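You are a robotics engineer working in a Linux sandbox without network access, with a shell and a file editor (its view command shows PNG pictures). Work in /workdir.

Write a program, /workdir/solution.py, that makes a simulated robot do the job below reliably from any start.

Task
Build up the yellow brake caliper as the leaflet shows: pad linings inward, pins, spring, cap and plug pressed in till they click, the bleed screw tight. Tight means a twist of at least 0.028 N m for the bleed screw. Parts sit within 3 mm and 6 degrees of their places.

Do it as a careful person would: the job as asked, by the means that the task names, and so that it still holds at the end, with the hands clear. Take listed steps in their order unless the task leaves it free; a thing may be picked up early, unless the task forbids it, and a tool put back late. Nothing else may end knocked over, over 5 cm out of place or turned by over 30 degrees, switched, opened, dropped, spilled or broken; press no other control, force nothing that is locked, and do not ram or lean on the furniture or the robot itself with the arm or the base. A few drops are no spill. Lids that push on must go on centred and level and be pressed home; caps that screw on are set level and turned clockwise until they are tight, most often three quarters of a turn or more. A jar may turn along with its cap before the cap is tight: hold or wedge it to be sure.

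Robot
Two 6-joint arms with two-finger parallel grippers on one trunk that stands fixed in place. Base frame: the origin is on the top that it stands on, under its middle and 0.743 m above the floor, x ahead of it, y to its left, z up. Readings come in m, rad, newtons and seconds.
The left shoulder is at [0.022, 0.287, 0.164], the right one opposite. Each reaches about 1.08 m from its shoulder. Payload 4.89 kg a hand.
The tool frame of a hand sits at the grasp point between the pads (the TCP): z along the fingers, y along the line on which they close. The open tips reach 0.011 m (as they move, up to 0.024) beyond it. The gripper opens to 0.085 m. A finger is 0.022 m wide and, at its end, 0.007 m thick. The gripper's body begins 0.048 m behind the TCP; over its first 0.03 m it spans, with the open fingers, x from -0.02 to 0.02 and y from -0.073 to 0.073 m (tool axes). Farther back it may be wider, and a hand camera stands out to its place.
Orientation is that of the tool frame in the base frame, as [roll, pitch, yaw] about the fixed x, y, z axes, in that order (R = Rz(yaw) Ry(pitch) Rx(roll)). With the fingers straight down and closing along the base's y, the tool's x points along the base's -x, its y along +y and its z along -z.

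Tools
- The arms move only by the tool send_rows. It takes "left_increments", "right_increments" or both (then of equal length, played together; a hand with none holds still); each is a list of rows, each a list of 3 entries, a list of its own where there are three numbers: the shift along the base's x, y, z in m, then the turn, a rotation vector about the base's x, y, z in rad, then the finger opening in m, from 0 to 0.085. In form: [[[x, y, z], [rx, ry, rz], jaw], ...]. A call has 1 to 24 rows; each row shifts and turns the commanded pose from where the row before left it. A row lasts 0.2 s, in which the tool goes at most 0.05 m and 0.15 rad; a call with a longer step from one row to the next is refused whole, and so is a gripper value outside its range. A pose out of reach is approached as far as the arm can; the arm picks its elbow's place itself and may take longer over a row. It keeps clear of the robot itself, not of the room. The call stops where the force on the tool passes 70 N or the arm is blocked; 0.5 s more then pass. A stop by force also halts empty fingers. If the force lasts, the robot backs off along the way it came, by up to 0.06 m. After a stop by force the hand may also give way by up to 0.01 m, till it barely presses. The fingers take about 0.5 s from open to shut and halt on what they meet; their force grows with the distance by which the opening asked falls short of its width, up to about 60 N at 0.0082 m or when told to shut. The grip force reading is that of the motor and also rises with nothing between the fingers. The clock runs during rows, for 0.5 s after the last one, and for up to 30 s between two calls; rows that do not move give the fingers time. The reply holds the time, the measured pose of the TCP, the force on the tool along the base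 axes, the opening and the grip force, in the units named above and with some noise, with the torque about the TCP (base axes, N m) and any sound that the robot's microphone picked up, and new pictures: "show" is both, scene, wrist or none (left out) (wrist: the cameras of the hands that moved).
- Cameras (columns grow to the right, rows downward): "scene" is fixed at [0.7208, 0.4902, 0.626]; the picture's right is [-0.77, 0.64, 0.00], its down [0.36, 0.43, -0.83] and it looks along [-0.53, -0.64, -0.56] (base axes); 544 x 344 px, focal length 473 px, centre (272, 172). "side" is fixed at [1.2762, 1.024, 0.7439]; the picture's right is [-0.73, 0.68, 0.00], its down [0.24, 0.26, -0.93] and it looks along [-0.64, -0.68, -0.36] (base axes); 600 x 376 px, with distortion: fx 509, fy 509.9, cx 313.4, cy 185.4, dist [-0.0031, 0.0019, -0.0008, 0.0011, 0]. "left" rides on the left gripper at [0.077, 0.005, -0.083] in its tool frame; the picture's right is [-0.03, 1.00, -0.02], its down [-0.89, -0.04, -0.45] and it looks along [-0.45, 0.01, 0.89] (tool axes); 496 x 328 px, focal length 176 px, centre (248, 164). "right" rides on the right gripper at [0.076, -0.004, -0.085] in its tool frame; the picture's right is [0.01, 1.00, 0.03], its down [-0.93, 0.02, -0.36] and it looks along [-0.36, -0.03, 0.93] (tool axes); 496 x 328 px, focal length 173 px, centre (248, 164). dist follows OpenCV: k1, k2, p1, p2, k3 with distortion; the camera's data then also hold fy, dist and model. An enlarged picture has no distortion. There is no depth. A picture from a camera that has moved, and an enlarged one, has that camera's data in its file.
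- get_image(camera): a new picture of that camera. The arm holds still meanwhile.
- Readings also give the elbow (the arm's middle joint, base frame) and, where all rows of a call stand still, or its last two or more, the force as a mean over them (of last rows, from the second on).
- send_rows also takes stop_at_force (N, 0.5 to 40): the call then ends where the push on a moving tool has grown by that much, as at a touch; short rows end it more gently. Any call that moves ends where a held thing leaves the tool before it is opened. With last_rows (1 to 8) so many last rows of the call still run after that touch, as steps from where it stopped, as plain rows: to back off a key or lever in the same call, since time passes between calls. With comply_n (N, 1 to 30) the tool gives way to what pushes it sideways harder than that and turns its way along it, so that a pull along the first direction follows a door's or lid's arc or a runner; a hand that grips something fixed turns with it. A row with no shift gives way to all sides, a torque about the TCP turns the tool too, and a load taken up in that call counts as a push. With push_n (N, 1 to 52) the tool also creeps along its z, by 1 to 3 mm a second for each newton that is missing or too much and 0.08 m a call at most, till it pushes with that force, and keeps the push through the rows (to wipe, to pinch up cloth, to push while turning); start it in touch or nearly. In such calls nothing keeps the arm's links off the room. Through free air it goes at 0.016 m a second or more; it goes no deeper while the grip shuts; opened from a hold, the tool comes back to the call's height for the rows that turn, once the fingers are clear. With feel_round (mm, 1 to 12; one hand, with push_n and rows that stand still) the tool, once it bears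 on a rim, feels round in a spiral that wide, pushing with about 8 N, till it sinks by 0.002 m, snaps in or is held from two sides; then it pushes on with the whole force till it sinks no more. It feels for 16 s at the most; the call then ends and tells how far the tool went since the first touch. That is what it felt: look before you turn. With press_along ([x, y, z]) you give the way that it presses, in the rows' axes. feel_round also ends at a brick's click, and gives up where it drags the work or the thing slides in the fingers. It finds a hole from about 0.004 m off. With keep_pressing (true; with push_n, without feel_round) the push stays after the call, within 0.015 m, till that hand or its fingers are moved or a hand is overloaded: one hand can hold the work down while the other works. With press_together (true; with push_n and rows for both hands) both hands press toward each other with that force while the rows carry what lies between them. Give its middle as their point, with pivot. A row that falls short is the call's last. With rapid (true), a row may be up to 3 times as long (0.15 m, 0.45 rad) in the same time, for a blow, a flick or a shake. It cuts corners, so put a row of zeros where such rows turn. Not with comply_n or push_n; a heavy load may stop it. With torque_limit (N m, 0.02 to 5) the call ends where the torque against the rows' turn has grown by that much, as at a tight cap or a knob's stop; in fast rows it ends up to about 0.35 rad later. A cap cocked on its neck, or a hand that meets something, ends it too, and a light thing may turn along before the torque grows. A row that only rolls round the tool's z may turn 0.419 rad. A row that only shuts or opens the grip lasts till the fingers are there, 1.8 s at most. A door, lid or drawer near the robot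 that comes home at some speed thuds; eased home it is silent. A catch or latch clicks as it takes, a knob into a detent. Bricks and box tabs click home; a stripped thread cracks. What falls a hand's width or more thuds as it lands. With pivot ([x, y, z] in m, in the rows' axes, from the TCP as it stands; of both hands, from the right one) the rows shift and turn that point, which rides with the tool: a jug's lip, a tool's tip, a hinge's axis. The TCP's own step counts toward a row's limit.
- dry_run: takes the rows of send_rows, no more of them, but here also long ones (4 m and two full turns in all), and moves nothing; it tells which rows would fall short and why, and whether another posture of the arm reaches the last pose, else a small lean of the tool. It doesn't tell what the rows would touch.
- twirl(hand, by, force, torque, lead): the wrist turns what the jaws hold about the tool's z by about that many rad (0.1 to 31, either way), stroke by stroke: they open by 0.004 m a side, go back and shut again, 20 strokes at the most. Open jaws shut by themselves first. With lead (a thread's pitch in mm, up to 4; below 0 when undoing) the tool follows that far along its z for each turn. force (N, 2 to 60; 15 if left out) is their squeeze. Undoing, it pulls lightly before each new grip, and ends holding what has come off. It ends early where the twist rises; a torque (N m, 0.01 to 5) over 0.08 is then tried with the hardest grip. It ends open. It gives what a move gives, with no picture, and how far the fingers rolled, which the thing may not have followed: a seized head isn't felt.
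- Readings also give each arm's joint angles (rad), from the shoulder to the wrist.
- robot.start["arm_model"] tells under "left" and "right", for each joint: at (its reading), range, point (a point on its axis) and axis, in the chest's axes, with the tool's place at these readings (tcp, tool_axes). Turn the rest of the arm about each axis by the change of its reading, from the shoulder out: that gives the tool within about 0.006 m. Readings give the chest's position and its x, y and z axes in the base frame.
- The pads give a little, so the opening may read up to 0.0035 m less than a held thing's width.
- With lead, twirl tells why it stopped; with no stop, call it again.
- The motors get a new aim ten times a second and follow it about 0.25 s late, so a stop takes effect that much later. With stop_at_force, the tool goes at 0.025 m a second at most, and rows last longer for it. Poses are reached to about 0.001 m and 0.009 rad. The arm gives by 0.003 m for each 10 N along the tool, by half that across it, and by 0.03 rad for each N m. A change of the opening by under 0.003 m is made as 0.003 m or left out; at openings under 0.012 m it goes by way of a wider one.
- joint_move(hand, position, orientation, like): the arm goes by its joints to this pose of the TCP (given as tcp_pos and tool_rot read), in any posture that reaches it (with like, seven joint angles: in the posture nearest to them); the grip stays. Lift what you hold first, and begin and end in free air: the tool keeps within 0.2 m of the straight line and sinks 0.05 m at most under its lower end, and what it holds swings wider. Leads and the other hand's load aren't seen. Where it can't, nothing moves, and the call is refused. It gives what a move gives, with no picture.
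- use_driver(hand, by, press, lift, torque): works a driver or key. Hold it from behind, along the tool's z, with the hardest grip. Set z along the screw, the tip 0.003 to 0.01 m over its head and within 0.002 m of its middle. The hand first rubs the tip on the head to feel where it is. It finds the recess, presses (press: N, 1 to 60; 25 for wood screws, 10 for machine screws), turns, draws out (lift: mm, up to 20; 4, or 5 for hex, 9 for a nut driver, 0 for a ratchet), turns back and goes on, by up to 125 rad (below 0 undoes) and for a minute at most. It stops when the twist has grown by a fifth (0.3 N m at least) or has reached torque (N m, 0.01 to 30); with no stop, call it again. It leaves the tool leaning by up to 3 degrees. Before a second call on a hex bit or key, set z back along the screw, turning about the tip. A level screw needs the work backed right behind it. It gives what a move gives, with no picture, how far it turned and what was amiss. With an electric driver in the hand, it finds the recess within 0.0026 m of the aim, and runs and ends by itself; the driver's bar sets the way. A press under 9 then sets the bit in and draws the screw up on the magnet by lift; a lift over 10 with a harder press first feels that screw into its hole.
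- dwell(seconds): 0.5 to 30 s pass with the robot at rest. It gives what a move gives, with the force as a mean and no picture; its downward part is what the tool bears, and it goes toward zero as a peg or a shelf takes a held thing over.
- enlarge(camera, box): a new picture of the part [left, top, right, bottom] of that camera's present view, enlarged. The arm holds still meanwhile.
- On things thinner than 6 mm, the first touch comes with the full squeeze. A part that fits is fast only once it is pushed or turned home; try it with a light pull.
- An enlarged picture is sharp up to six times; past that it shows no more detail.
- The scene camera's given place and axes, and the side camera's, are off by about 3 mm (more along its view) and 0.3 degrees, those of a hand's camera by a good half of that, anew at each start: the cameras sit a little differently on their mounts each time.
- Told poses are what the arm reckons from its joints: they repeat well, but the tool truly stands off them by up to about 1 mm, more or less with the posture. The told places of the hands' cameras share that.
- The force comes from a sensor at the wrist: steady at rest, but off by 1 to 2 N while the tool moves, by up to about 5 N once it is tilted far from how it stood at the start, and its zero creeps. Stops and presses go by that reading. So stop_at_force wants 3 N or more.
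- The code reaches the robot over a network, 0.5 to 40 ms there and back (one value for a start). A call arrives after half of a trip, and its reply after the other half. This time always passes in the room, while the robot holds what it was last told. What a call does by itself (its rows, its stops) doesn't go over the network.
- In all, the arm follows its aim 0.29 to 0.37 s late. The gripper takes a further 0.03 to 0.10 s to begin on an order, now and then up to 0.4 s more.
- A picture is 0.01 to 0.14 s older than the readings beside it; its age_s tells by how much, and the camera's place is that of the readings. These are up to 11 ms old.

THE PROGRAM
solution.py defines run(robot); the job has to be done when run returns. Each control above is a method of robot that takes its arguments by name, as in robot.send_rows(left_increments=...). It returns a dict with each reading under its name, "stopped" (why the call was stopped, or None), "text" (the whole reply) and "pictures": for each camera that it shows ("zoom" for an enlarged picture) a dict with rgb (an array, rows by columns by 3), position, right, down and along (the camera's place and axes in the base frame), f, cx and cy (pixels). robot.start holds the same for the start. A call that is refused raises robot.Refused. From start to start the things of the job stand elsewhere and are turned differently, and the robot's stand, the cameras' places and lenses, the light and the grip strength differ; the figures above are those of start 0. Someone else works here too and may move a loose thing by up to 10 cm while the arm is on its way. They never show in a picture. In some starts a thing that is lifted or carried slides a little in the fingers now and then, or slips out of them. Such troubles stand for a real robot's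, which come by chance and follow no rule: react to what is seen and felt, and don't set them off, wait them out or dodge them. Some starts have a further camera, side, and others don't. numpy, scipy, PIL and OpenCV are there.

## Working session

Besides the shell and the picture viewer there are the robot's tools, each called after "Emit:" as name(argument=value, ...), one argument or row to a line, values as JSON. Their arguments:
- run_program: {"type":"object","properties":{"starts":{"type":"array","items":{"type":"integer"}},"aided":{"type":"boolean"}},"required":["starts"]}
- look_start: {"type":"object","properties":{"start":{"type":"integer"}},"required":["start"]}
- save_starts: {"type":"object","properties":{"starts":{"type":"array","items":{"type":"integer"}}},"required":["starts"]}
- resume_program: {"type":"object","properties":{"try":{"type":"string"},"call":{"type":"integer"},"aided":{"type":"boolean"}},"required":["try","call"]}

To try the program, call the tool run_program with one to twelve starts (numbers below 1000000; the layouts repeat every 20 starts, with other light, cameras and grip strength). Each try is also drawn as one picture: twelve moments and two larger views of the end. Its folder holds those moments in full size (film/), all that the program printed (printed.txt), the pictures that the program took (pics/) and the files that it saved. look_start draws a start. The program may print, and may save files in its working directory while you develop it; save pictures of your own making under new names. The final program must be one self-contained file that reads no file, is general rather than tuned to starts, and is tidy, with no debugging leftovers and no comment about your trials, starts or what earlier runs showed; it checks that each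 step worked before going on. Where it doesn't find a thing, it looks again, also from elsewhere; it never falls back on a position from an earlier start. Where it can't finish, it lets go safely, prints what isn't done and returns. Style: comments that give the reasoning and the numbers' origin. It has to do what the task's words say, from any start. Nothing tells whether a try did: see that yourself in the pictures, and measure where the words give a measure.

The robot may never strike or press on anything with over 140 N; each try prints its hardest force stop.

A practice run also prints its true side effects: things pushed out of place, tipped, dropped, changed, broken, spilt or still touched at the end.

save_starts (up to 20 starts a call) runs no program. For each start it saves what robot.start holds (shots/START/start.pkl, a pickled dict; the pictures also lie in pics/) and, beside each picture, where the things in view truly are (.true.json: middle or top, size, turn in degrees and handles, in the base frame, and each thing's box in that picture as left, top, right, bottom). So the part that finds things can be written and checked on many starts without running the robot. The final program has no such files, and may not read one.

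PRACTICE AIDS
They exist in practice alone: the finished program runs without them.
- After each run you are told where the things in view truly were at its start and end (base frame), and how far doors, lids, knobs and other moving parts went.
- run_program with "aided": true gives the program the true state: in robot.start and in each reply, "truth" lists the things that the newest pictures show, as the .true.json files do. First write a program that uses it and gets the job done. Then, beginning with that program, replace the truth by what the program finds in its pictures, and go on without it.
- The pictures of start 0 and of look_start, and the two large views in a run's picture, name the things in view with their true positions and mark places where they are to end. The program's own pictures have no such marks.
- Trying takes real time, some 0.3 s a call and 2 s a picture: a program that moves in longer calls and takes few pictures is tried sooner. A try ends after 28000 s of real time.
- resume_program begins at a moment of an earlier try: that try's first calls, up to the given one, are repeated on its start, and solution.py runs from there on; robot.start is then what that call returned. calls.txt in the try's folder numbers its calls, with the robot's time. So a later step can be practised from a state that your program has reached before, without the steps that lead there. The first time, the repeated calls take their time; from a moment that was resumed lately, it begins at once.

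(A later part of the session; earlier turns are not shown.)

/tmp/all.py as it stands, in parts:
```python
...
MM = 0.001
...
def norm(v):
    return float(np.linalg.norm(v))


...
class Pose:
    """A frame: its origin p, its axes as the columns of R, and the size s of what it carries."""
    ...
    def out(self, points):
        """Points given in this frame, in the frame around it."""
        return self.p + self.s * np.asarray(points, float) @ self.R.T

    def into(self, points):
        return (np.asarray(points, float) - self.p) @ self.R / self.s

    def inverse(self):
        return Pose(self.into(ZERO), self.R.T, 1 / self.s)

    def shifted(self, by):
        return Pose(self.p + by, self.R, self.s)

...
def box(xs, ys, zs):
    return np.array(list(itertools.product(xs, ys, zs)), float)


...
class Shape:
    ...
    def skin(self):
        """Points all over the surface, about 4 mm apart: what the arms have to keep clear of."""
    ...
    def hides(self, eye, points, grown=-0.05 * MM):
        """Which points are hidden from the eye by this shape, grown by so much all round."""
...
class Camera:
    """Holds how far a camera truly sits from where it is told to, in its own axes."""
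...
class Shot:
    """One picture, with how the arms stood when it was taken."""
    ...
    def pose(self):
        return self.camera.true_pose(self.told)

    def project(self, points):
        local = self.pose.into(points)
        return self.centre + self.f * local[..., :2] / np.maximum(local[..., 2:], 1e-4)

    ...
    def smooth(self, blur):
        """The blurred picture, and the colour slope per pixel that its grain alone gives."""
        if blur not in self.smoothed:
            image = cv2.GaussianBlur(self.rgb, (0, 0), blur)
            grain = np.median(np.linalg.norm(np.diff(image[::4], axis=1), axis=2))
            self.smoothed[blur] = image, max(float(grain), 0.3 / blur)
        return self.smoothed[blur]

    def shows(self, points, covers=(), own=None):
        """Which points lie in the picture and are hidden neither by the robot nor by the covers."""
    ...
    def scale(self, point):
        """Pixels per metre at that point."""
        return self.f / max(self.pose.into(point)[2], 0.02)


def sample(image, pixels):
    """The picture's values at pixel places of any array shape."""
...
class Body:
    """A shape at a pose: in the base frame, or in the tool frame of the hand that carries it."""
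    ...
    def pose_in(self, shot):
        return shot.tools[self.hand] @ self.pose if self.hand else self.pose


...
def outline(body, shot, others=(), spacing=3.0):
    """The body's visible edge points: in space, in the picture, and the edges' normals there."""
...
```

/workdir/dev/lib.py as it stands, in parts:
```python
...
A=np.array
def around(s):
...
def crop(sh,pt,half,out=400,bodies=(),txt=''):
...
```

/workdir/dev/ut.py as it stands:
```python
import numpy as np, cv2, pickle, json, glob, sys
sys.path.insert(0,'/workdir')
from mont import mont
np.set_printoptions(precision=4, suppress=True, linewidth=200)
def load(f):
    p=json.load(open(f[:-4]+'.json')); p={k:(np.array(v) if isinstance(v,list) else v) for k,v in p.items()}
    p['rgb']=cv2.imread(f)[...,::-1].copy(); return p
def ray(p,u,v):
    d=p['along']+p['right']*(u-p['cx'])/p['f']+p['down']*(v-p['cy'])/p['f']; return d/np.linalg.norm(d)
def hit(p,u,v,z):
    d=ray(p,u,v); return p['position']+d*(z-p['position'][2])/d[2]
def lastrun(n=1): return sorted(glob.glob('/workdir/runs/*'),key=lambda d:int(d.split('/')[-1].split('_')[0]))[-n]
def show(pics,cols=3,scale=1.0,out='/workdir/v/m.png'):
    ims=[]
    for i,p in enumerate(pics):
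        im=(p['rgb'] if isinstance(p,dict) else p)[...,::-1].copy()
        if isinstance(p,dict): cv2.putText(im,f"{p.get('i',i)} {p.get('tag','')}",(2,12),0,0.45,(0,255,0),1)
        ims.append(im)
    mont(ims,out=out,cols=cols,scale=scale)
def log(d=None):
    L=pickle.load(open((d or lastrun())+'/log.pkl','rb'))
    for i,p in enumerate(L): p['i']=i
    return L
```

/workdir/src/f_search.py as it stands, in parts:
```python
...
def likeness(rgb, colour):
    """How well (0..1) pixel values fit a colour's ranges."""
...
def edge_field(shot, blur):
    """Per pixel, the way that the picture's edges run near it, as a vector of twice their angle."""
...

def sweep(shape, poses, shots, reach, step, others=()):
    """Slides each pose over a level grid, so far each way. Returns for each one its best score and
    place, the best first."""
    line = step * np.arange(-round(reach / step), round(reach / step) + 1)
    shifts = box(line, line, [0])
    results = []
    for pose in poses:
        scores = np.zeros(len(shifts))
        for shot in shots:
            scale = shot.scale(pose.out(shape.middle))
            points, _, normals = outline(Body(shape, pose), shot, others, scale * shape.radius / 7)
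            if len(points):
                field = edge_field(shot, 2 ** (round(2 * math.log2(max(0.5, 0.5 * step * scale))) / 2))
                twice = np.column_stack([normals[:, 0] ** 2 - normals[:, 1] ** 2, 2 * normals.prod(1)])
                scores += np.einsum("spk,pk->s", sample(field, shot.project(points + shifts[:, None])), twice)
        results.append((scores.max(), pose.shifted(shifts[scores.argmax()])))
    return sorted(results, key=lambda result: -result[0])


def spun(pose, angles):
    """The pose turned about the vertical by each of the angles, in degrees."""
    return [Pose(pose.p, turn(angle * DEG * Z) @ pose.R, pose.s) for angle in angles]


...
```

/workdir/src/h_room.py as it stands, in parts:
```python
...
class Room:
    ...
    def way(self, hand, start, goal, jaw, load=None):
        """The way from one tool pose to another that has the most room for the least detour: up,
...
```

Emit:
run_program(
  starts=[40,41,42,44,45,46,47,48,49,50],
)

```text
start 40: the program ran to its end; ended at 79 s after 108 calls; force stops 0; side effects: none; picture: runs/023_start40/film.png
truly, at the start (base frame, m): caliper pad middle [0.265, -0.225, 0.045], turned -86.0 degrees; caliper pad middle [0.201, -0.229, 0.045], turned -86.0 degrees; pad pin middle [0.221, 0.107, 0.028], turned 101.0 degrees; pad pin middle [0.213, 0.152, 0.028], turned 101.0 degrees; pad spring middle [0.107, -0.208, 0.01], turned 99.0 degrees; bleed screw middle [0.157, 0.188, 0.02], turned -94.0 degrees; dust cap middle [0.242, 0.215, 0.023], turned 117.0 degrees; inlet plug middle [0.149, 0.234, 0.018], turned -12.0 degrees; small parts block middle [0.203, 0.174, 0.013], turned 101.0 degrees
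truly, at the end (base frame, m): caliper pad middle [0.265, -0.225, 0.045], turned -86.0 degrees; caliper pad middle [0.201, -0.229, 0.045], turned -86.0 degrees; pad pin middle [0.221, 0.107, 0.028], turned 101.0 degrees; pad pin middle [0.213, 0.152, 0.028], turned 101.0 degrees; pad spring middle [0.107, -0.208, 0.01], turned 99.0 degrees; bleed screw middle [0.157, 0.188, 0.02], turned -94.0 degrees; dust cap middle [0.242, 0.215, 0.023], turned 117.0 degrees; inlet plug middle [0.149, 0.234, 0.018], turned -12.0 degrees; small parts block middle [0.203, 0.174, 0.013], turned 101.0 degrees; pad rack middle [0.233, -0.227, 0.011], turned 94.0 degrees; leaflet middle [-0.175, -0.058, 0.133], turned 88.0 degrees
[0.74, 0.57, 0.71, 0.57, 0.0, 0.0, 0.82]
[165.7, -48.2, -3.6] [0.0, 0.0, 92.2] s0.968
[164.1, -48.1, -1.8] [0.0, -0.0, 92.2] s0.968
[164.0, -48.1, -2.6] [0.1, -0.0, 92.2] s0.968
real 105 s, cpu 20, 21 calls, 78 pictures

start 41: the program ran to its end; ended at 66 s after 70 calls; force stops 0; side effects: none; picture: runs/023_start41/film.png
truly, at the start (base frame, m): caliper pad middle [0.505, -0.252, 0.044], turned 100.0 degrees; caliper pad middle [0.437, -0.264, 0.044], turned 100.0 degrees; pad pin middle [0.455, 0.154, 0.026], turned 91.0 degrees; pad pin middle [0.455, 0.203, 0.026], turned 91.0 degrees; pad spring middle [0.358, -0.312, 0.007], turned 87.0 degrees; bleed screw middle [0.404, 0.251, 0.018], turned 59.0 degrees; dust cap middle [0.471, 0.238, 0.021], turned 76.0 degrees; inlet plug middle [0.403, 0.3, 0.015], turned -172.0 degrees; pad rack middle [0.471, -0.258, 0.008], turned 100.0 degrees; small parts block middle [0.448, 0.227, 0.01], turned 91.0 degrees; leaflet middle [0.209, 0.017, 0.129], turned 96.0 degrees
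truly, at the end (base frame, m): caliper pad middle [0.505, -0.252, 0.044], turned 100.0 degrees; caliper pad middle [0.437, -0.264, 0.044], turned 100.0 degrees; pad pin middle [0.455, 0.154, 0.026], turned 91.0 degrees; pad pin middle [0.455, 0.203, 0.026], turned 91.0 degrees; pad spring middle [0.358, -0.312, 0.007], turned 87.0 degrees; bleed screw middle [0.404, 0.251, 0.018], turned 59.0 degrees; dust cap middle [0.471, 0.238, 0.021], turned 76.0 degrees; inlet plug middle [0.403, 0.3, 0.015], turned -172.0 degrees; pad rack middle [0.471, -0.258, 0.008], turned 100.0 degrees; small parts block middle [0.448, 0.227, 0.01], turned 91.0 degrees; leaflet middle [0.209, 0.017, 0.129], turned 96.0 degrees
[0.66, 0.78, 0.66, 0.68, 0.0, 0.0, 0.85]
[501.7, -52.8, -5.6] [-0.0, -0.0, 96.8] s1.028
[501.8, -51.6, -5.3] [-0.0, -0.0, 96.9] s1.026
[501.8, -51.6, -5.4] [-0.0, 0.0, 96.9] s1.027
real 72 s, cpu 14, 18 calls, 45 pictures

start 42: the program ran to its end; ended at 64 s after 70 calls; force stops 0; side effects: none; picture: runs/023_start42/film.png
truly, at the start (base frame, m): caliper pad middle [0.452, -0.355, 0.044], turned 127.0 degrees; caliper pad middle [0.399, -0.395, 0.044], turned 127.0 degrees; pad pin middle [0.564, 0.041, 0.026], turned 125.0 degrees; pad pin middle [0.537, 0.08, 0.026], turned 125.0 degrees; pad spring middle [0.376, -0.259, 0.008], turned 113.0 degrees; bleed screw middle [0.47, 0.092, 0.019], turned 55.0 degrees; dust cap middle [0.506, 0.131, 0.021], turned 46.0 degrees; inlet plug middle [0.443, 0.131, 0.016], turned 153.0 degrees; small parts block middle [0.519, 0.097, 0.011], turned 125.0 degrees; leaflet middle [0.175, -0.053, 0.12], turned 88.0 degrees; pad rack middle [0.426, -0.375, 0.009], turned 127.0 degrees
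truly, at the end (base frame, m): caliper pad middle [0.452, -0.355, 0.044], turned 127.0 degrees; caliper pad middle [0.399, -0.395, 0.044], turned 127.0 degrees; pad pin middle [0.564, 0.041, 0.026], turned 125.0 degrees; pad pin middle [0.537, 0.08, 0.026], turned 125.0 degrees; pad spring middle [0.376, -0.259, 0.008], turned 113.0 degrees; bleed screw middle [0.47, 0.092, 0.019], turned 55.0 degrees; dust cap middle [0.506, 0.131, 0.021], turned 46.0 degrees; inlet plug middle [0.443, 0.131, 0.016], turned 153.0 degrees; small parts block middle [0.519, 0.097, 0.011], turned 125.0 degrees; leaflet middle [0.175, -0.053, 0.12], turned 88.0 degrees; pad rack middle [0.426, -0.375, 0.009], turned 127.0 degrees
[0.72, 0.79, 0.71, 0.63, 0.0, 0.0, 0.9]
[467.5, -152.3, -4.5] [0.0, 0.0, 91.0] s0.998
[467.9, -152.1, -4.3] [0.0, -0.0, 91.1] s0.998
[468.1, -152.2, -4.1] [-0.0, 0.0, 91.0] s0.998
real 77 s, cpu 15, 18 calls, 45 pictures

start 44: the program ran to its end; ended at 81 s after 106 calls; force stops 0; side effects: none; picture: runs/023_start44/film.png
truly, at the start (base frame, m): caliper pad middle [0.182, -0.267, 0.045], turned -98.0 degrees; caliper pad middle [0.116, -0.258, 0.045], turned -98.0 degrees; pad pin middle [0.095, 0.166, 0.028], turned 97.0 degrees; pad pin middle [0.089, 0.213, 0.028], turned 97.0 degrees; pad spring middle [0.03, -0.254, 0.009], turned 91.0 degrees; bleed screw middle [0.035, 0.254, 0.02], turned -29.0 degrees; dust cap middle [0.128, 0.26, 0.022], turned 99.0 degrees; inlet plug middle [0.029, 0.301, 0.017], turned -125.0 degrees; pad rack middle [0.149, -0.263, 0.01], turned 82.0 degrees
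truly, at the end (base frame, m): caliper pad middle [0.182, -0.267, 0.045], turned -98.0 degrees; caliper pad middle [0.116, -0.258, 0.045], turned -98.0 degrees; pad pin middle [0.095, 0.166, 0.028], turned 97.0 degrees; pad pin middle [0.089, 0.213, 0.028], turned 97.0 degrees; pad spring middle [0.03, -0.254, 0.009], turned 91.0 degrees; bleed screw middle [0.035, 0.254, 0.02], turned -29.0 degrees; dust cap middle [0.128, 0.26, 0.022], turned 99.0 degrees; inlet plug middle [0.029, 0.301, 0.017], turned -125.0 degrees; pad rack middle [0.149, -0.263, 0.01], turned 82.0 degrees; small parts block middle [0.08, 0.236, 0.012], turned 97.0 degrees; leaflet middle [-0.208, 0.036, 0.127], turned 109.0 degrees
[0.72, 0.56, 0.65, 0.57, 0.0, 0.0, 0.86]
[137.0, -41.5, -4.1] [0.0, -0.0, 93.2] s0.995
[135.4, -41.3, -4.5] [0.0, -0.0, 93.2] s0.998
[135.2, -41.4, -3.0] [0.1, -0.0, 93.2] s0.996
real 111 s, cpu 21, 21 calls, 76 pictures

start 45: the program ran to its end; ended at 63 s after 71 calls; force stops 0; side effects: none; picture: runs/023_start45/film.png
truly, at the start (base frame, m): caliper pad middle [0.513, -0.416, 0.045], turned 80.0 degrees; caliper pad middle [0.446, -0.405, 0.045], turned 80.0 degrees; pad pin middle [0.531, 0.084, 0.027], turned 91.0 degrees; pad pin middle [0.529, 0.132, 0.027], turned 91.0 degrees; pad spring middle [0.346, -0.381, 0.009], turned 85.0 degrees; bleed screw middle [0.478, 0.18, 0.019], turned 103.0 degrees; dust cap middle [0.562, 0.166, 0.022], turned -71.0 degrees; inlet plug middle [0.477, 0.228, 0.017], turned -113.0 degrees; leaflet middle [0.284, 0.026, 0.12], turned 77.0 degrees; small parts block middle [0.523, 0.156, 0.012], turned 91.0 degrees; pad rack middle [0.479, -0.41, 0.01], turned 80.0 degrees
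truly, at the end (base frame, m): caliper pad middle [0.513, -0.416, 0.045], turned 80.0 degrees; caliper pad middle [0.446, -0.405, 0.045], turned 80.0 degrees; pad pin middle [0.531, 0.084, 0.027], turned 91.0 degrees; pad pin middle [0.529, 0.132, 0.027], turned 91.0 degrees; pad spring middle [0.346, -0.381, 0.009], turned 85.0 degrees; bleed screw middle [0.478, 0.18, 0.019], turned 103.0 degrees; dust cap middle [0.562, 0.166, 0.022], turned -71.0 degrees; inlet plug middle [0.477, 0.228, 0.017], turned -113.0 degrees; pad rack middle [0.479, -0.41, 0.01], turned 80.0 degrees; leaflet middle [0.284, 0.026, 0.12], turned 77.0 degrees; small parts block middle [0.523, 0.156, 0.012], turned 91.0 degrees
[0.72, 0.76, 0.68, 0.61, 0.0, 0.0, 0.78]
[487.4, -129.6, -5.2] [0.0, 0.0, 86.4] s1.018
[487.9, -130.1, -2.7] [0.0, 0.0, 86.5] s1.019
[487.9, -130.3, -2.4] [-0.0, 0.1, 86.5] s1.018
real 76 s, cpu 15, 18 calls, 46 pictures

start 46: the program ran to its end; ended at 72 s after 73 calls; force stops 0; side effects: none; picture: runs/023_start46/film.png
truly, at the start (base frame, m): caliper pad middle [0.054, 0.135, 0.044], turned 90.0 degrees; caliper pad middle [0.123, 0.135, 0.044], turned 90.0 degrees; pad pin middle [0.221, -0.234, 0.025], turned -83.0 degrees; pad pin middle [0.227, -0.283, 0.025], turned -83.0 degrees; pad spring middle [0.194, 0.23, 0.006], turned -93.0 degrees; bleed screw middle [0.283, -0.326, 0.017], turned -40.0 degrees; dust cap middle [0.198, -0.328, 0.02], turned -157.0 degrees; inlet plug middle [0.29, -0.376, 0.015], turned -92.0 degrees; leaflet middle [0.44, -0.158, 0.129], turned -90.0 degrees; brake cleaner can middle [0.564, 0.404, 0.108], turned -78.0 degrees
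truly, at the end (base frame, m): caliper pad middle [0.054, 0.135, 0.044], turned 90.0 degrees; caliper pad middle [0.123, 0.135, 0.044], turned 90.0 degrees; pad pin middle [0.221, -0.234, 0.025], turned -83.0 degrees; pad pin middle [0.227, -0.283, 0.025], turned -83.0 degrees; pad spring middle [0.194, 0.23, 0.006], turned -93.0 degrees; dust cap middle [0.198, -0.328, 0.02], turned -157.0 degrees; inlet plug middle [0.29, -0.376, 0.015], turned -92.0 degrees; pad rack middle [0.088, 0.134, 0.008], turned -90.0 degrees; leaflet middle [0.44, -0.158, 0.129], turned -90.0 degrees; small parts block middle [0.236, -0.307, 0.009], turned -83.0 degrees
[0.7, 0.71, 0.68, 0.63, 0.0, 0.0, 0.89]
[133.4, -52.5, -10.3] [-0.0, -0.0, -90.9] s1.045
[134.4, -51.7, -6.9] [-0.0, 0.0, -90.9] s1.042
[134.5, -51.7, -6.7] [-0.0, 0.0, -90.9] s1.042
real 80 s, cpu 15, 19 calls, 46 pictures

start 47: the program ran to its end; ended at 64 s after 69 calls; force stops 0; side effects: none; picture: runs/023_start47/film.png
truly, at the start (base frame, m): caliper pad middle [0.51, -0.216, 0.042], turned 116.0 degrees; caliper pad middle [0.449, -0.246, 0.042], turned 116.0 degrees; pad pin middle [0.307, 0.135, 0.024], turned 126.0 degrees; pad pin middle [0.278, 0.174, 0.024], turned 126.0 degrees; pad spring middle [0.313, -0.215, 0.005], turned 114.0 degrees; bleed screw middle [0.21, 0.183, 0.016], turned -77.0 degrees; dust cap middle [0.265, 0.249, 0.019], turned -33.0 degrees; inlet plug middle [0.181, 0.222, 0.013], turned -127.0 degrees; pad rack middle [0.48, -0.231, 0.006], turned 116.0 degrees; leaflet middle [0.176, -0.267, 0.121], turned 125.0 degrees; small parts block middle [0.259, 0.19, 0.008], turned 126.0 degrees
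truly, at the end (base frame, m): caliper pad middle [0.51, -0.216, 0.042], turned 116.0 degrees; caliper pad middle [0.449, -0.246, 0.042], turned 116.0 degrees; pad pin middle [0.307, 0.135, 0.024], turned 126.0 degrees; pad pin middle [0.278, 0.174, 0.024], turned 126.0 degrees; pad spring middle [0.313, -0.215, 0.005], turned 114.0 degrees; bleed screw middle [0.21, 0.183, 0.016], turned -77.0 degrees; dust cap middle [0.265, 0.249, 0.019], turned -33.0 degrees; inlet plug middle [0.181, 0.222, 0.013], turned -127.0 degrees; pad rack middle [0.48, -0.231, 0.006], turned 116.0 degrees; small parts block middle [0.259, 0.19, 0.008], turned 126.0 degrees; leaflet middle [0.176, -0.267, 0.121], turned 125.0 degrees
[0.72, 0.78, 0.7, 0.66, 0.0, 0.0, 0.88]
[343.7, -28.7, -9.9] [0.0, 0.0, 130.5] s1.018
[343.2, -28.6, -8.1] [0.0, 0.0, 130.5] s1.018
[343.0, -28.6, -7.8] [0.0, 0.0, 130.5] s1.018
real 78 s, cpu 15, 17 calls, 45 pictures

start 48: the program ran to its end; ended at 65 s after 91 calls; force stops 0; side effects: none; picture: runs/023_start48/film.png
truly, at the start (base frame, m): caliper pad middle [0.505, -0.363, 0.05], turned 139.0 degrees; caliper pad middle [0.46, -0.415, 0.05], turned 139.0 degrees; pad pin middle [0.516, 0.032, 0.032], turned 74.0 degrees; pad pin middle [0.529, 0.08, 0.032], turned 74.0 degrees; pad spring middle [0.301, -0.373, 0.013], turned 84.0 degrees; bleed screw middle [0.494, 0.141, 0.024], turned 89.0 degrees; dust cap middle [0.578, 0.101, 0.026], turned -30.0 degrees; inlet plug middle [0.507, 0.189, 0.021], turned 172.0 degrees; pad rack middle [0.483, -0.389, 0.014], turned 139.0 degrees; small parts block middle [0.53, 0.105, 0.016], turned 74.0 degrees; leaflet middle [0.279, -0.018, 0.141], turned 84.0 degrees
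truly, at the end (base frame, m): caliper pad middle [0.505, -0.363, 0.05], turned 139.0 degrees; caliper pad middle [0.46, -0.415, 0.05], turned 139.0 degrees; pad pin middle [0.516, 0.032, 0.032], turned 74.0 degrees; pad pin middle [0.529, 0.08, 0.032], turned 74.0 degrees; pad spring middle [0.301, -0.373, 0.013], turned 84.0 degrees; bleed screw middle [0.494, 0.141, 0.024], turned 89.0 degrees; dust cap middle [0.578, 0.101, 0.026], turned -30.0 degrees; inlet plug middle [0.507, 0.189, 0.021], turned 172.0 degrees; pad rack middle [0.483, -0.389, 0.014], turned 139.0 degrees; small parts block middle [0.53, 0.105, 0.016], turned 74.0 degrees; leaflet middle [0.279, -0.018, 0.141], turned 84.0 degrees
[0.72, 0.54, 0.71, 0.64, 0.0, 0.0, 0.0]
[492.3, -155.0, -0.7] [0.0, 0.0, 85.3] s1.038
[491.9, -154.8, -0.0] [0.0, 0.0, 85.2] s1.036
[492.0, -154.9, -0.2] [0.0, 0.1, 85.2] s1.037
real 88 s, cpu 18, 17 calls, 68 pictures

start 49: the program ran to its end; ended at 65 s after 71 calls; force stops 0; side effects: none; picture: runs/023_start49/film.png
truly, at the start (base frame, m): caliper pad middle [0.43, -0.36, 0.05], turned -109.0 degrees; caliper pad middle [0.374, -0.32, 0.05], turned -110.0 degrees; pad pin middle [0.418, 0.061, 0.032], turned 73.0 degrees; pad pin middle [0.432, 0.107, 0.032], turned 73.0 degrees; pad spring middle [0.269, -0.348, 0.013], turned 77.0 degrees; bleed screw middle [0.4, 0.168, 0.024], turned -125.0 degrees; dust cap middle [0.466, 0.173, 0.026], turned -142.0 degrees; inlet plug middle [0.414, 0.214, 0.021], turned -49.0 degrees; pad rack middle [0.399, -0.35, 0.014], turned 71.0 degrees; small parts block middle [0.434, 0.132, 0.016], turned 73.0 degrees; leaflet middle [0.189, -0.033, 0.133], turned 92.0 degrees
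truly, at the end (base frame, m): caliper pad middle [0.43, -0.36, 0.05], turned -109.0 degrees; caliper pad middle [0.374, -0.32, 0.05], turned -110.0 degrees; pad pin middle [0.418, 0.061, 0.032], turned 73.0 degrees; pad pin middle [0.432, 0.107, 0.032], turned 73.0 degrees; pad spring middle [0.269, -0.348, 0.013], turned 77.0 degrees; bleed screw middle [0.4, 0.168, 0.024], turned -125.0 degrees; dust cap middle [0.466, 0.173, 0.026], turned -142.0 degrees; inlet plug middle [0.414, 0.214, 0.021], turned -49.0 degrees; pad rack middle [0.399, -0.35, 0.014], turned 71.0 degrees; small parts block middle [0.434, 0.132, 0.016], turned 73.0 degrees; leaflet middle [0.191, -0.033, 0.133], turned 92.0 degrees
[0.71, 0.7, 0.61, 0.59, 0.0, 0.0, 0.77]
[447.6, -157.4, -1.2] [0.0, 0.0, 87.8] s1.015
[448.0, -158.7, 0.3] [-0.0, 0.0, 87.8] s1.014
[447.7, -158.7, 0.8] [0.0, 0.1, 87.7] s1.013
real 79 s, cpu 15, 18 calls, 46 pictures

start 50: the program ran to its end; ended at 76 s after 77 calls; force stops 0; side effects: none; picture: runs/023_start50/film.png
truly, at the start (base frame, m): caliper pad middle [0.147, -0.28, 0.041], turned 44.0 degrees; caliper pad middle [0.101, -0.232, 0.041], turned 44.0 degrees; pad pin middle [0.219, 0.097, 0.024], turned 101.0 degrees; pad pin middle [0.21, 0.143, 0.024], turned 101.0 degrees; pad spring middle [0.006, -0.292, 0.006], turned 113.0 degrees; bleed screw middle [0.154, 0.179, 0.016], turned 146.0 degrees; dust cap middle [0.21, 0.207, 0.019], turned -165.0 degrees; inlet plug middle [0.145, 0.225, 0.014], turned 65.0 degrees; small parts block middle [0.2, 0.164, 0.009], turned 101.0 degrees
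truly, at the end (base frame, m): caliper pad middle [0.147, -0.28, 0.041], turned 44.0 degrees; caliper pad middle [0.101, -0.232, 0.041], turned 44.0 degrees; pad pin middle [0.219, 0.097, 0.024], turned 101.0 degrees; pad pin middle [0.21, 0.143, 0.024], turned 101.0 degrees; pad spring middle [0.006, -0.292, 0.006], turned 113.0 degrees; bleed screw middle [0.154, 0.179, 0.016], turned 146.0 degrees; dust cap middle [0.21, 0.207, 0.019], turned -165.0 degrees; inlet plug middle [0.145, 0.225, 0.014], turned 65.0 degrees; small parts block middle [0.2, 0.164, 0.009], turned 101.0 degrees; pad rack middle [0.124, -0.256, 0.007], turned 44.0 degrees; leaflet middle [-0.192, 0.068, 0.129], turned 83.0 degrees
[0.68, 0.59, 0.59, 0.63, 0.0, 0.0, 0.76]
[137.1, -50.5, -7.9] [0.0, 0.0, 89.8] s0.983
[138.0, -49.5, -5.4] [0.1, 0.0, 89.8] s0.980
[137.6, -49.5, -5.6] [0.1, 0.1, 89.7] s0.979
real 77 s, cpu 14, 21 calls, 48 pictures
```

```bash
cd /workdir && cat >> dev/lib.py <<'E'
class Log:
    def __init__(s,d):
        if not d.startswith('/'): d=sorted(glob.glob(f'/workdir/runs/*{d}'))[-1]
        s.d=d; s.S,s.F=pickle.load(open(d+'/log.pkl','rb')); s.cams={}
    def pic(s,n):
        p=dict(s.S[n]); p['rgb']=cv2.imdecode(p['rgb'],1); return p
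    def shot(s,n,pose=None):
        p=s.pic(n); sh=Shot(Camera(p['cam'],p),p,p['read']); sh.n=n
        if pose is None:
            near=[(abs(m-n),m,c) for f in s.F for m,c in zip(f['shots'],f['cams']) if s.S[m]['cam']==p['cam']]
            if near:
                _,m,c=min(near[::-1],key=lambda x:x[0]); q=s.S[m]
                sh.told=sh.told@(Pose(q['position'],np.column_stack([q['right'],q['down'],q['along']])).inverse()@Pose(*c))
        else: sh.told=Pose(*pose)
        return sh
    def fit(s,k):
        f=s.F[k]; G=globals()
        return Body(G[f['shape']],Pose(*f['pose']),f['hand']),[s.shot(n,c) for n,c in zip(f['shots'],f['cams'])],[Body(G[n],Pose(*p),h) for n,p,h in f['others'] if n]
    def view(s,k,out=400,half=None,ov=True):
        b,shots,o=s.fit(k); R=[]
        for sh in shots:
            pt=b.pose_in(sh).out(b.shape.middle); h=half or b.shape.radius*1.3+0.006
            im=crop(sh,pt,h,out,(),f'#{k} {sh.camera.name}{sh.n} m{s.F[k]["match"]:.2f}')
            c=sh.project(pt); kk=out/2/(h*sh.f/sh.pose.into(pt)[2])
            for u,v in (outline(b,sh,o,5/kk)[1]-c)*kk+out/2:
                if ov and 1<=u<out-1 and 1<=v<out-1: im[int(round(v)),int(round(u))]=(0,255,0)
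            R.append(im)
        return R
E
for s in 40 44 48; do echo == $s; grep "find_upright CAL\|calibrated_fit\|match_among" runs/023_start$s/trace.txt | awk '{print $4,$5,$6,$(NF-5),$(NF-4),$(NF-3)}' | awk 'NR%3==1' | cut -c1-60 | tr '\n' ';' | cut -c1-1500; echo; done; grep " way\|DRY\|leant" runs/023_start49/trace.txt | cut -c1-150; grep -h " way" runs/023_*/trace.txt | grep -v "room 1.00" | cut -c1-150
```

```text
== 40
CALIPER [162.9, -46.1, m0.42 n6724 ['sc9',;CALIPER [165.7, -48.2, m0.74 n6778 ['sc9',;LEAFLET [-159.4, 143.9, 0.1] m0.17 n1450;LEAFLET [-161.5, -32.6, m0.26 n1879 ['sc16',;LEAFLET [-144.8, 134.3, m0.19 n1703 ['sc20',;LEAFLET [-101.1, 38.0, m0.12 n1813 ['sc24',;LEAFLET [-181.5, -36.9, m0.33 n1107 ['sc28',;BLOCK [204.2, 174.0, 0.0] m0.53 n2400;RACK [234.9, -226.9, m0.57 n3834 ['sc35',;RACK [254.6, -228.0, m0.13 n3681 ['sc39',;RACK [236.1, -245.6, m0.32 n3969 ['sc43',;RACK [302.3, 257.5, m0.07 n2975 ['sc47',;RACK [205.2, 258.9, m0.15 n2278 ['sc51',;SPRING [153.7, -472.5, m0.13 n1884 ['sc55',;SPRING [108.4, -207.2, 0.2, -0.4] m0.81;

== 44
CALIPER [133.4, -40.2, m0.53 n7002 ['sc9',;CALIPER [137.1, -41.5, m0.72 n7024 ['sc9',;LEAFLET [-243.3, 157.0, 0.4] m0.27 n1033;LEAFLET [-209.2, 37.0, m0.56 n979 ['sc16',;LEAFLET [-271.2, -112.0, 0.4] m0.28 n1355;LEAFLET [-243.4, 171.8, -0.0] m0.19 n1301;LEAFLET [-204.7, 32.7, m0.49 n1018 ['sc26',;BLOCK [82.8, 239.4, m0.22 n2231 ['sc30',;BLOCK [81.6, 235.9, -0.3] m0.65 n2246;RACK [151.0, -262.4, m0.57 n3785 ['sc37',;RACK [162.3, -268.0, m0.11 n3575 ['sc41',;RACK [148.7, 201.9, -0.1] m0.10 n2442;RACK [8.5, 169.3, 0.3] m0.11 n1608;RACK [149.7, -248.8, m0.17 n3573 ['sc51',;SPRING [32.2, -253.6, m0.85 n1663 ['sc55',;

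== 48
CALIPER [491.0, -155.9, m0.42 n7137 ['sc9',;CALIPER [492.3, -155.0, m0.71 n7094 ['sc9',;LEAFLET [268.2, -36.5, m0.34 n1973 ['sc13',;LEAFLET [262.0, -1.1, m0.22 n2098 ['sc17',;LEAFLET [179.5, -29.6, m0.32 n2596 ['sc21',;LEAFLET [174.6, -51.4, m0.24 n2203 ['sc25',;LEAFLET [181.1, 62.1, m0.21 n2223 ['sc29',;BLOCK [530.3, 104.7, m0.72 n2530 ['sc33',;RACK [482.8, -390.1, m0.64 n3590 ['sc37',;SPRING [-56.8, -158.5, -0.4, -0.0] m0.13;SPRING [-83.4, -80.8, -0.2] m0.18 n831;SPRING [57.4, -244.4, 0.1] m0.07 n983;SPRING [-34.4, -136.0, 0.2] m0.13 n776;SPRING [89.0, 147.0, 0.6, 0.0] m0.17;

  11.5  way right [-0.27  0.42  0.5  -2.85] [-0.27  0.27  0.6  -1.5 ] room 0.16 top 0.60 n 10
  24.7  way left [ 0.48  0.42  0.5  -2.85] [ 0.83  0.78  0.19 -1.53] room 1.00 top 0.48 n 15
  28.6  way left [ 0.83  0.78  0.19 -1.52] [ 0.84  0.6   0.19 -1.51] room 1.00 top 0.19 n 6
  30.6  way left [ 0.84  0.6   0.19 -1.51] [0.73 0.59 0.19 1.51] room 1.00 top 0.19 n 23
  36.2  way left [0.73 0.59 0.19 1.5 ] [0.3  0.46 0.19 1.08] room 1.00 top 0.19 n 7
  40.1  way left [0.3  0.46 0.19 1.08] [0.95 0.82 0.19 1.74] room 0.83 top 0.19 n 15
  44.2  way left [0.95 0.82 0.19 1.74] [1.09 0.77 0.19 1.88] room 0.82 top 0.19 n 4
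  46.0  way left [1.09 0.77 0.19 1.87] [ 1.09  0.27  0.6  -1.5 ] room 1.00 top 0.60 n 25
  53.5  way right [-0.27  0.27  0.6  -1.5 ] [ 0.46  0.4   0.19 -1.11] room 0.58 top 0.57 n 15
  57.4  way right [ 0.46  0.4   0.19 -1.11] [ 0.31  0.55  0.19 -1.26] room 1.00 top 0.19 n 6
  59.5  way right [ 0.31  0.55  0.19 -1.26] [0.19 0.51 0.19 1.76] room 1.00 top 0.19 n 23
  35.0  way left [ 1.08  0.56  0.19 -1.27] [ 1.21  0.41  0.19 -1.14] room 0.95 top 0.23 n 10
  38.0  way left [ 1.21  0.41  0.19 -1.14] [1.04 0.36 0.19 1.83] room 0.98 top 0.19 n 29
  59.7  way left [1.23 0.59 0.19 2.01] [ 1.23  0.27  0.6  -1.5 ] room 0.99 top 0.60 n 26
  39.6  way left [0.08 0.43 0.18 0.87] [0.81 0.77 0.18 1.6 ] room 0.78 top 0.22 n 19
  45.0  way left [0.81 0.77 0.18 1.6 ] [0.97 0.77 0.18 1.76] room 0.77 top 0.18 n 4
  11.9  way right [ 0.11  0.42  0.5  -2.85] [ 0.11  0.27  0.6  -1.5 ] room 0.50 top 0.60 n 10
  11.7  way right [-0.04  0.42  0.5  -2.85] [-0.04  0.27  0.6  -1.5 ] room 0.26 top 0.60 n 10
  37.3  way left [ 1.09  0.35  0.19 -2.05] [1.1  0.35 0.19 1.89] room 0.89 top 0.29 n 35
  45.9  way left [1.1  0.35 0.19 1.88] [0.5  0.14 0.19 0.5 ] room 0.97 top 0.19 n 6
  49.6  way right [-0.04  0.27  0.6  -1.5 ] [ 0.56  0.27  0.6  -1.5 ] room 0.27 top 0.70 n 12
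  61.9  way left [1.38 0.68 0.19 0.6 ] [ 1.38  0.27  0.6  -1.5 ] room 0.17 top 0.60 n 24
  30.4  way left [ 1.11  0.36  0.18 -2.02] [1.13 0.36 0.18 1.91] room 0.77 top 0.22 n 39
  42.6  way left [1.13 0.36 0.18 1.91] [1.11 0.72 0.18 1.89] room 0.81 top 0.22 n 15
  50.6  way left [0.85 0.23 0.18 1.63] [0.15 0.15 0.18 1.72] room 0.69 top 0.22 n 10
  53.7  way left [0.14 0.15 0.18 1.71] [ 0.14  0.27  0.6  -1.5 ] room 0.75 top 0.60 n 23
  11.8  way right [ 0.19  0.42  0.5  -2.85] [ 0.19  0.27  0.6  -1.5 ] room 0.22 top 0.60 n 10
  52.2  way right [ 0.19  0.27  0.6  -1.5 ] [ 0.73  0.38  0.18 -1.63] room 0.84 top 0.57 n 14
  11.5  way right [-0.27  0.42  0.5  -2.85] [-0.27  0.27  0.6  -1.5 ] room 0.16 top 0.60 n 10
  40.1  way left [0.3  0.46 0.19 1.08] [0.95 0.82 0.19 1.74] room 0.83 top 0.19 n 15
  44.2  way left [0.95 0.82 0.19 1.74] [1.09 0.77 0.19 1.88] room 0.82 top 0.19 n 4
  53.5  way right [-0.27  0.27  0.6  -1.5 ] [ 0.46  0.4   0.19 -1.11] room 0.58 top 0.57 n 15
  28.4  way left [ 1.1   0.36  0.18 -2.04] [1.11 0.36 0.18 1.9 ] room 0.94 top 0.28 n 35
  48.0  way left [1.42 0.68 0.19 2.2 ] [ 1.42  0.27  0.6  -1.5 ] room 0.00 top 0.60 n 33
  57.2  way right [-1.98  0.27  0.6  -1.5 ] [ 1.19  0.3   0.18 -1.17] room -0.15 top 0.58 n 23
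```

```bash
cd /workdir/dev && python - <<'E'
from lib import *
ims=[]
for s in (40,41,44,46,49,50):
    L=Log(f'023_start{s}')
    for k,f in enumerate(L.F):
        if f['caller']=='run' and f['shape'] in('BLOCK','RACK') and f['shots']: ims.append({'rgb':L.pic(f['shots'][0])['rgb'],'i':s})
show(ims,4,0.9)
ims=[]
for s in (40,41,42,43,44,45,46,47,48,49,50):
    L=Log(f'_start{s}'); k=[k for k,f in enumerate(L.F) if f['shape']=='CALIPER'][-1]
    b,shots,o=L.fit(k)
    g=np.stack(np.meshgrid(np.arange(-100,100,0.5),np.arange(75,45,-0.5),[6.3]),-1)[:,:,0]*MM
    P=b.pose.out(g)
    sh=max(shots,key=lambda sh:sh.shows(P[::6,::6].reshape(-1,3),[b]+o).mean()**2*sh.scale(b.pose.p))
    ims.append({'rgb':sample(sh.rgb,sh.project(P)).clip(0,255).astype(np.uint8),'i':s})
show(ims,3,1.4,'/workdir/v/n.png')
E
```

```text
(no output)
```

View /workdir/v/m.png

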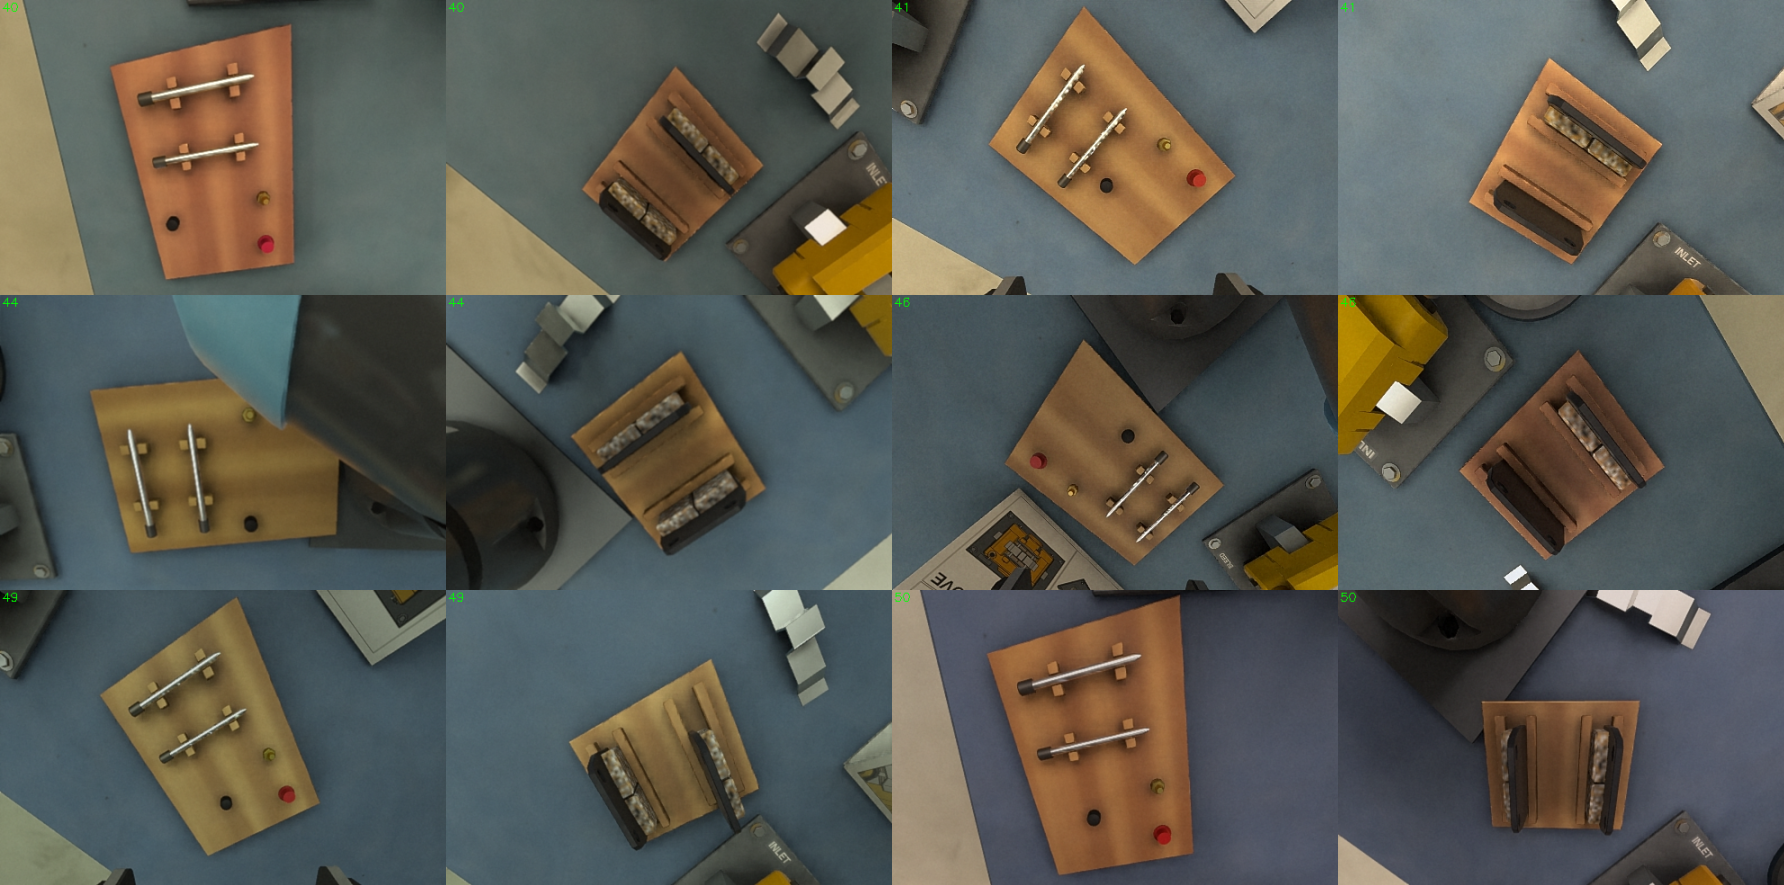

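View /workdir/v/n.png

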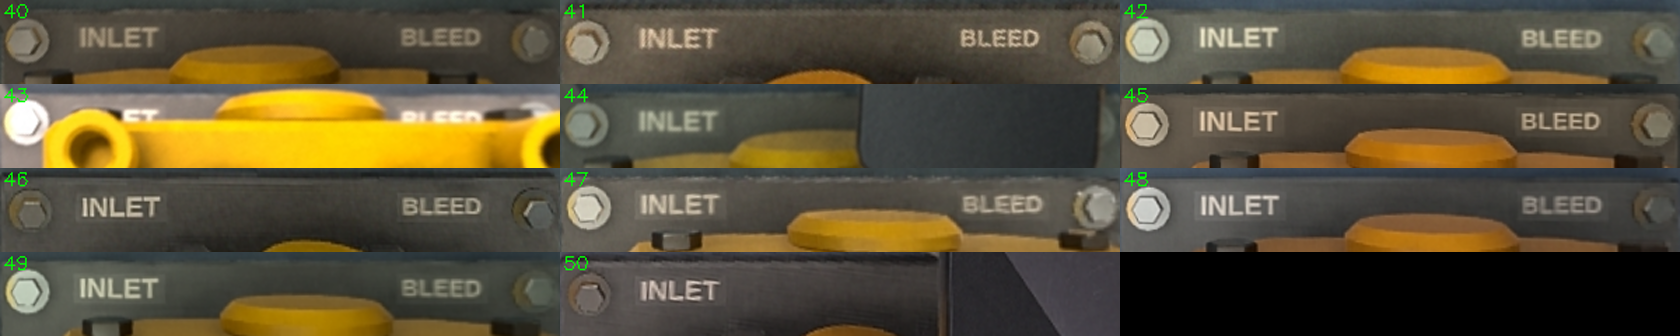

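```bash
cd /workdir && python - <<'E'
# search: colour term and twins
p='src/f_search.py'; s=open(p).read()
a=s.index("def sweep("); b=s.index("def spun(")
s=s[:a]+'''@functools.lru_cache(maxsize=16)
def colour_field(shot, colour):
    field = likeness(shot.smooth(0.7)[0], colour).astype(np.float32)
    field[[0, -1]] = field[:, [0, -1]] = 0
    return field


def face_points(shape, pose, shot, others):
    """Some points of a shape that nothing else hides."""
    points = shape.skin[np.linspace(0, len(shape.skin) - 1, 24).astype(int)]
    points = pose.out(0.85 * points + 0.15 * shape.middle)
    return points[shot.shows(points, others)]


def tint(body, shot, colour, others):
    """The share of a body that has this colour in the shot."""
    points = face_points(body.shape, body.pose_in(shot), shot, others)
    return sample(colour_field(shot, colour), shot.project(points)).sum() / max(len(points), 4)


def sweep(shape, poses, shots, reach, step, others=(), colour=None):
    """Slides each pose over a level grid, so far each way. Returns for each one its best score and
    place, the best first."""
    line = step * np.arange(-round(reach / step), round(reach / step) + 1)
    results = []
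    for pose in poses:
        shifts = box(line, line, [0])
        for twin in (other for other in others if other.shape is shape):
            apart = pose.out(shape.middle) + shifts - twin.pose.out(shape.middle)
            shifts = shifts[np.linalg.norm(apart, axis=1) > 0.02]
        weights = np.ones(len(shifts))
        if colour and len(shifts):
            points = face_points(shape, pose, shots[0], others)
            weights = 1 + sample(colour_field(shots[0], colour), shots[0].project(points + shifts[:, None])).sum(1)
            likeliest = np.argsort(-weights)[:2000]
            shifts, weights = shifts[likeliest], weights[likeliest]
        scores = np.zeros(len(shifts))
        for shot in shots:
            scale = shot.scale(pose.out(shape.middle))
            points, _, normals = outline(Body(shape, pose), shot, others, scale * shape.radius / 7)
            if len(points):
                field = edge_field(shot, 2 ** (round(2 * math.log2(max(0.5, 0.5 * step * scale))) / 2))
                twice = np.column_stack([normals[:, 0] ** 2 - normals[:, 1] ** 2, 2 * normals.prod(1)])
                scores += np.einsum("spk,pk->s", sample(field, shot.project(points + shifts[:, None])), twice)
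        if len(shifts):
            results.append(((scores * weights).max(), pose.shifted(shifts[(scores * weights).argmax()])))
    return sorted(results, key=lambda result: -result[0])


'''+s[b:]
open(p,'w').write(s)
E
cd dev; python - <<'E'
from lib import *
# colour statistics of parts in the overhead shots
res={}
for s in (40,41,42,43,44,45,46,47,48,49,50):
    L=Log(f'_start{s}'); _,T=around(s%20)
    for k,f in enumerate(L.F):
        if f['caller']=='run' and f['shots']:
            b,(sh,),o=L.fit(k)
            for t in T:
                c=A(t['centre']); 
                if t['name'] in('leaflet',): continue
                c[2]=t['foot_top_z'][1]-0.002
                if t['name']=='bleed screw': c[2]-=0.008
                if t['name']=='small parts block': c[2]-=0.012
                if norm(c-b.pose.p)<0.11 and sh.shows(c[None])[0]:
                    v=sample(sh.smooth(1.4)[0],sh.project(c)); r,g,bl=np.log(v+4)
                    res.setdefault(t['name'],[]).append([bl-r,g-r,np.log(v.mean()+4)])
for k,v in res.items(): v=A(v); print(k,len(v),np.percentile(v,[0,15,50,85,100],axis=0).T.round(2).tolist())
E
```

```text
pad pin 22 [[-0.23, -0.2, -0.13, -0.06, 0.02], [-0.13, -0.08, -0.04, 0.01, 0.03], [4.74, 5.04, 5.14, 5.32, 5.5]]
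bleed screw 10 [[-1.61, -1.49, -1.23, -1.04, -0.97], [-0.45, -0.4, -0.3, -0.19, -0.14], [4.12, 4.27, 4.51, 4.85, 5.09]]
dust cap 11 [[-0.28, -0.25, -0.19, -0.1, 0.09], [-0.14, -0.11, -0.1, 0.02, 0.07], [3.32, 3.45, 3.58, 3.82, 3.99]]
inlet plug 10 [[-2.19, -1.67, -1.15, -1.06, -0.9], [-1.68, -1.49, -1.14, -1.02, -0.93], [4.25, 4.31, 4.53, 4.66, 4.97]]
caliper pad 22 [[-0.77, -0.67, -0.47, -0.28, -0.13], [-0.37, -0.24, -0.18, -0.11, -0.04], [3.37, 3.56, 4.27, 4.61, 4.71]]
pad rack 9 [[-0.82, -0.8, -0.75, -0.68, -0.66], [-0.41, -0.4, -0.33, -0.27, -0.23], [4.26, 4.29, 4.48, 4.59, 4.64]]
pad spring 10 [[-0.25, -0.24, -0.14, -0.09, -0.05], [-0.09, -0.08, -0.03, 0.02, 0.05], [4.8, 4.85, 5.02, 5.32, 5.52]]
small parts block 8 [[-0.9, -0.87, -0.78, -0.65, -0.49], [-0.38, -0.3, -0.27, -0.2, -0.14], [4.62, 4.72, 4.81, 4.95, 5.02]]
```

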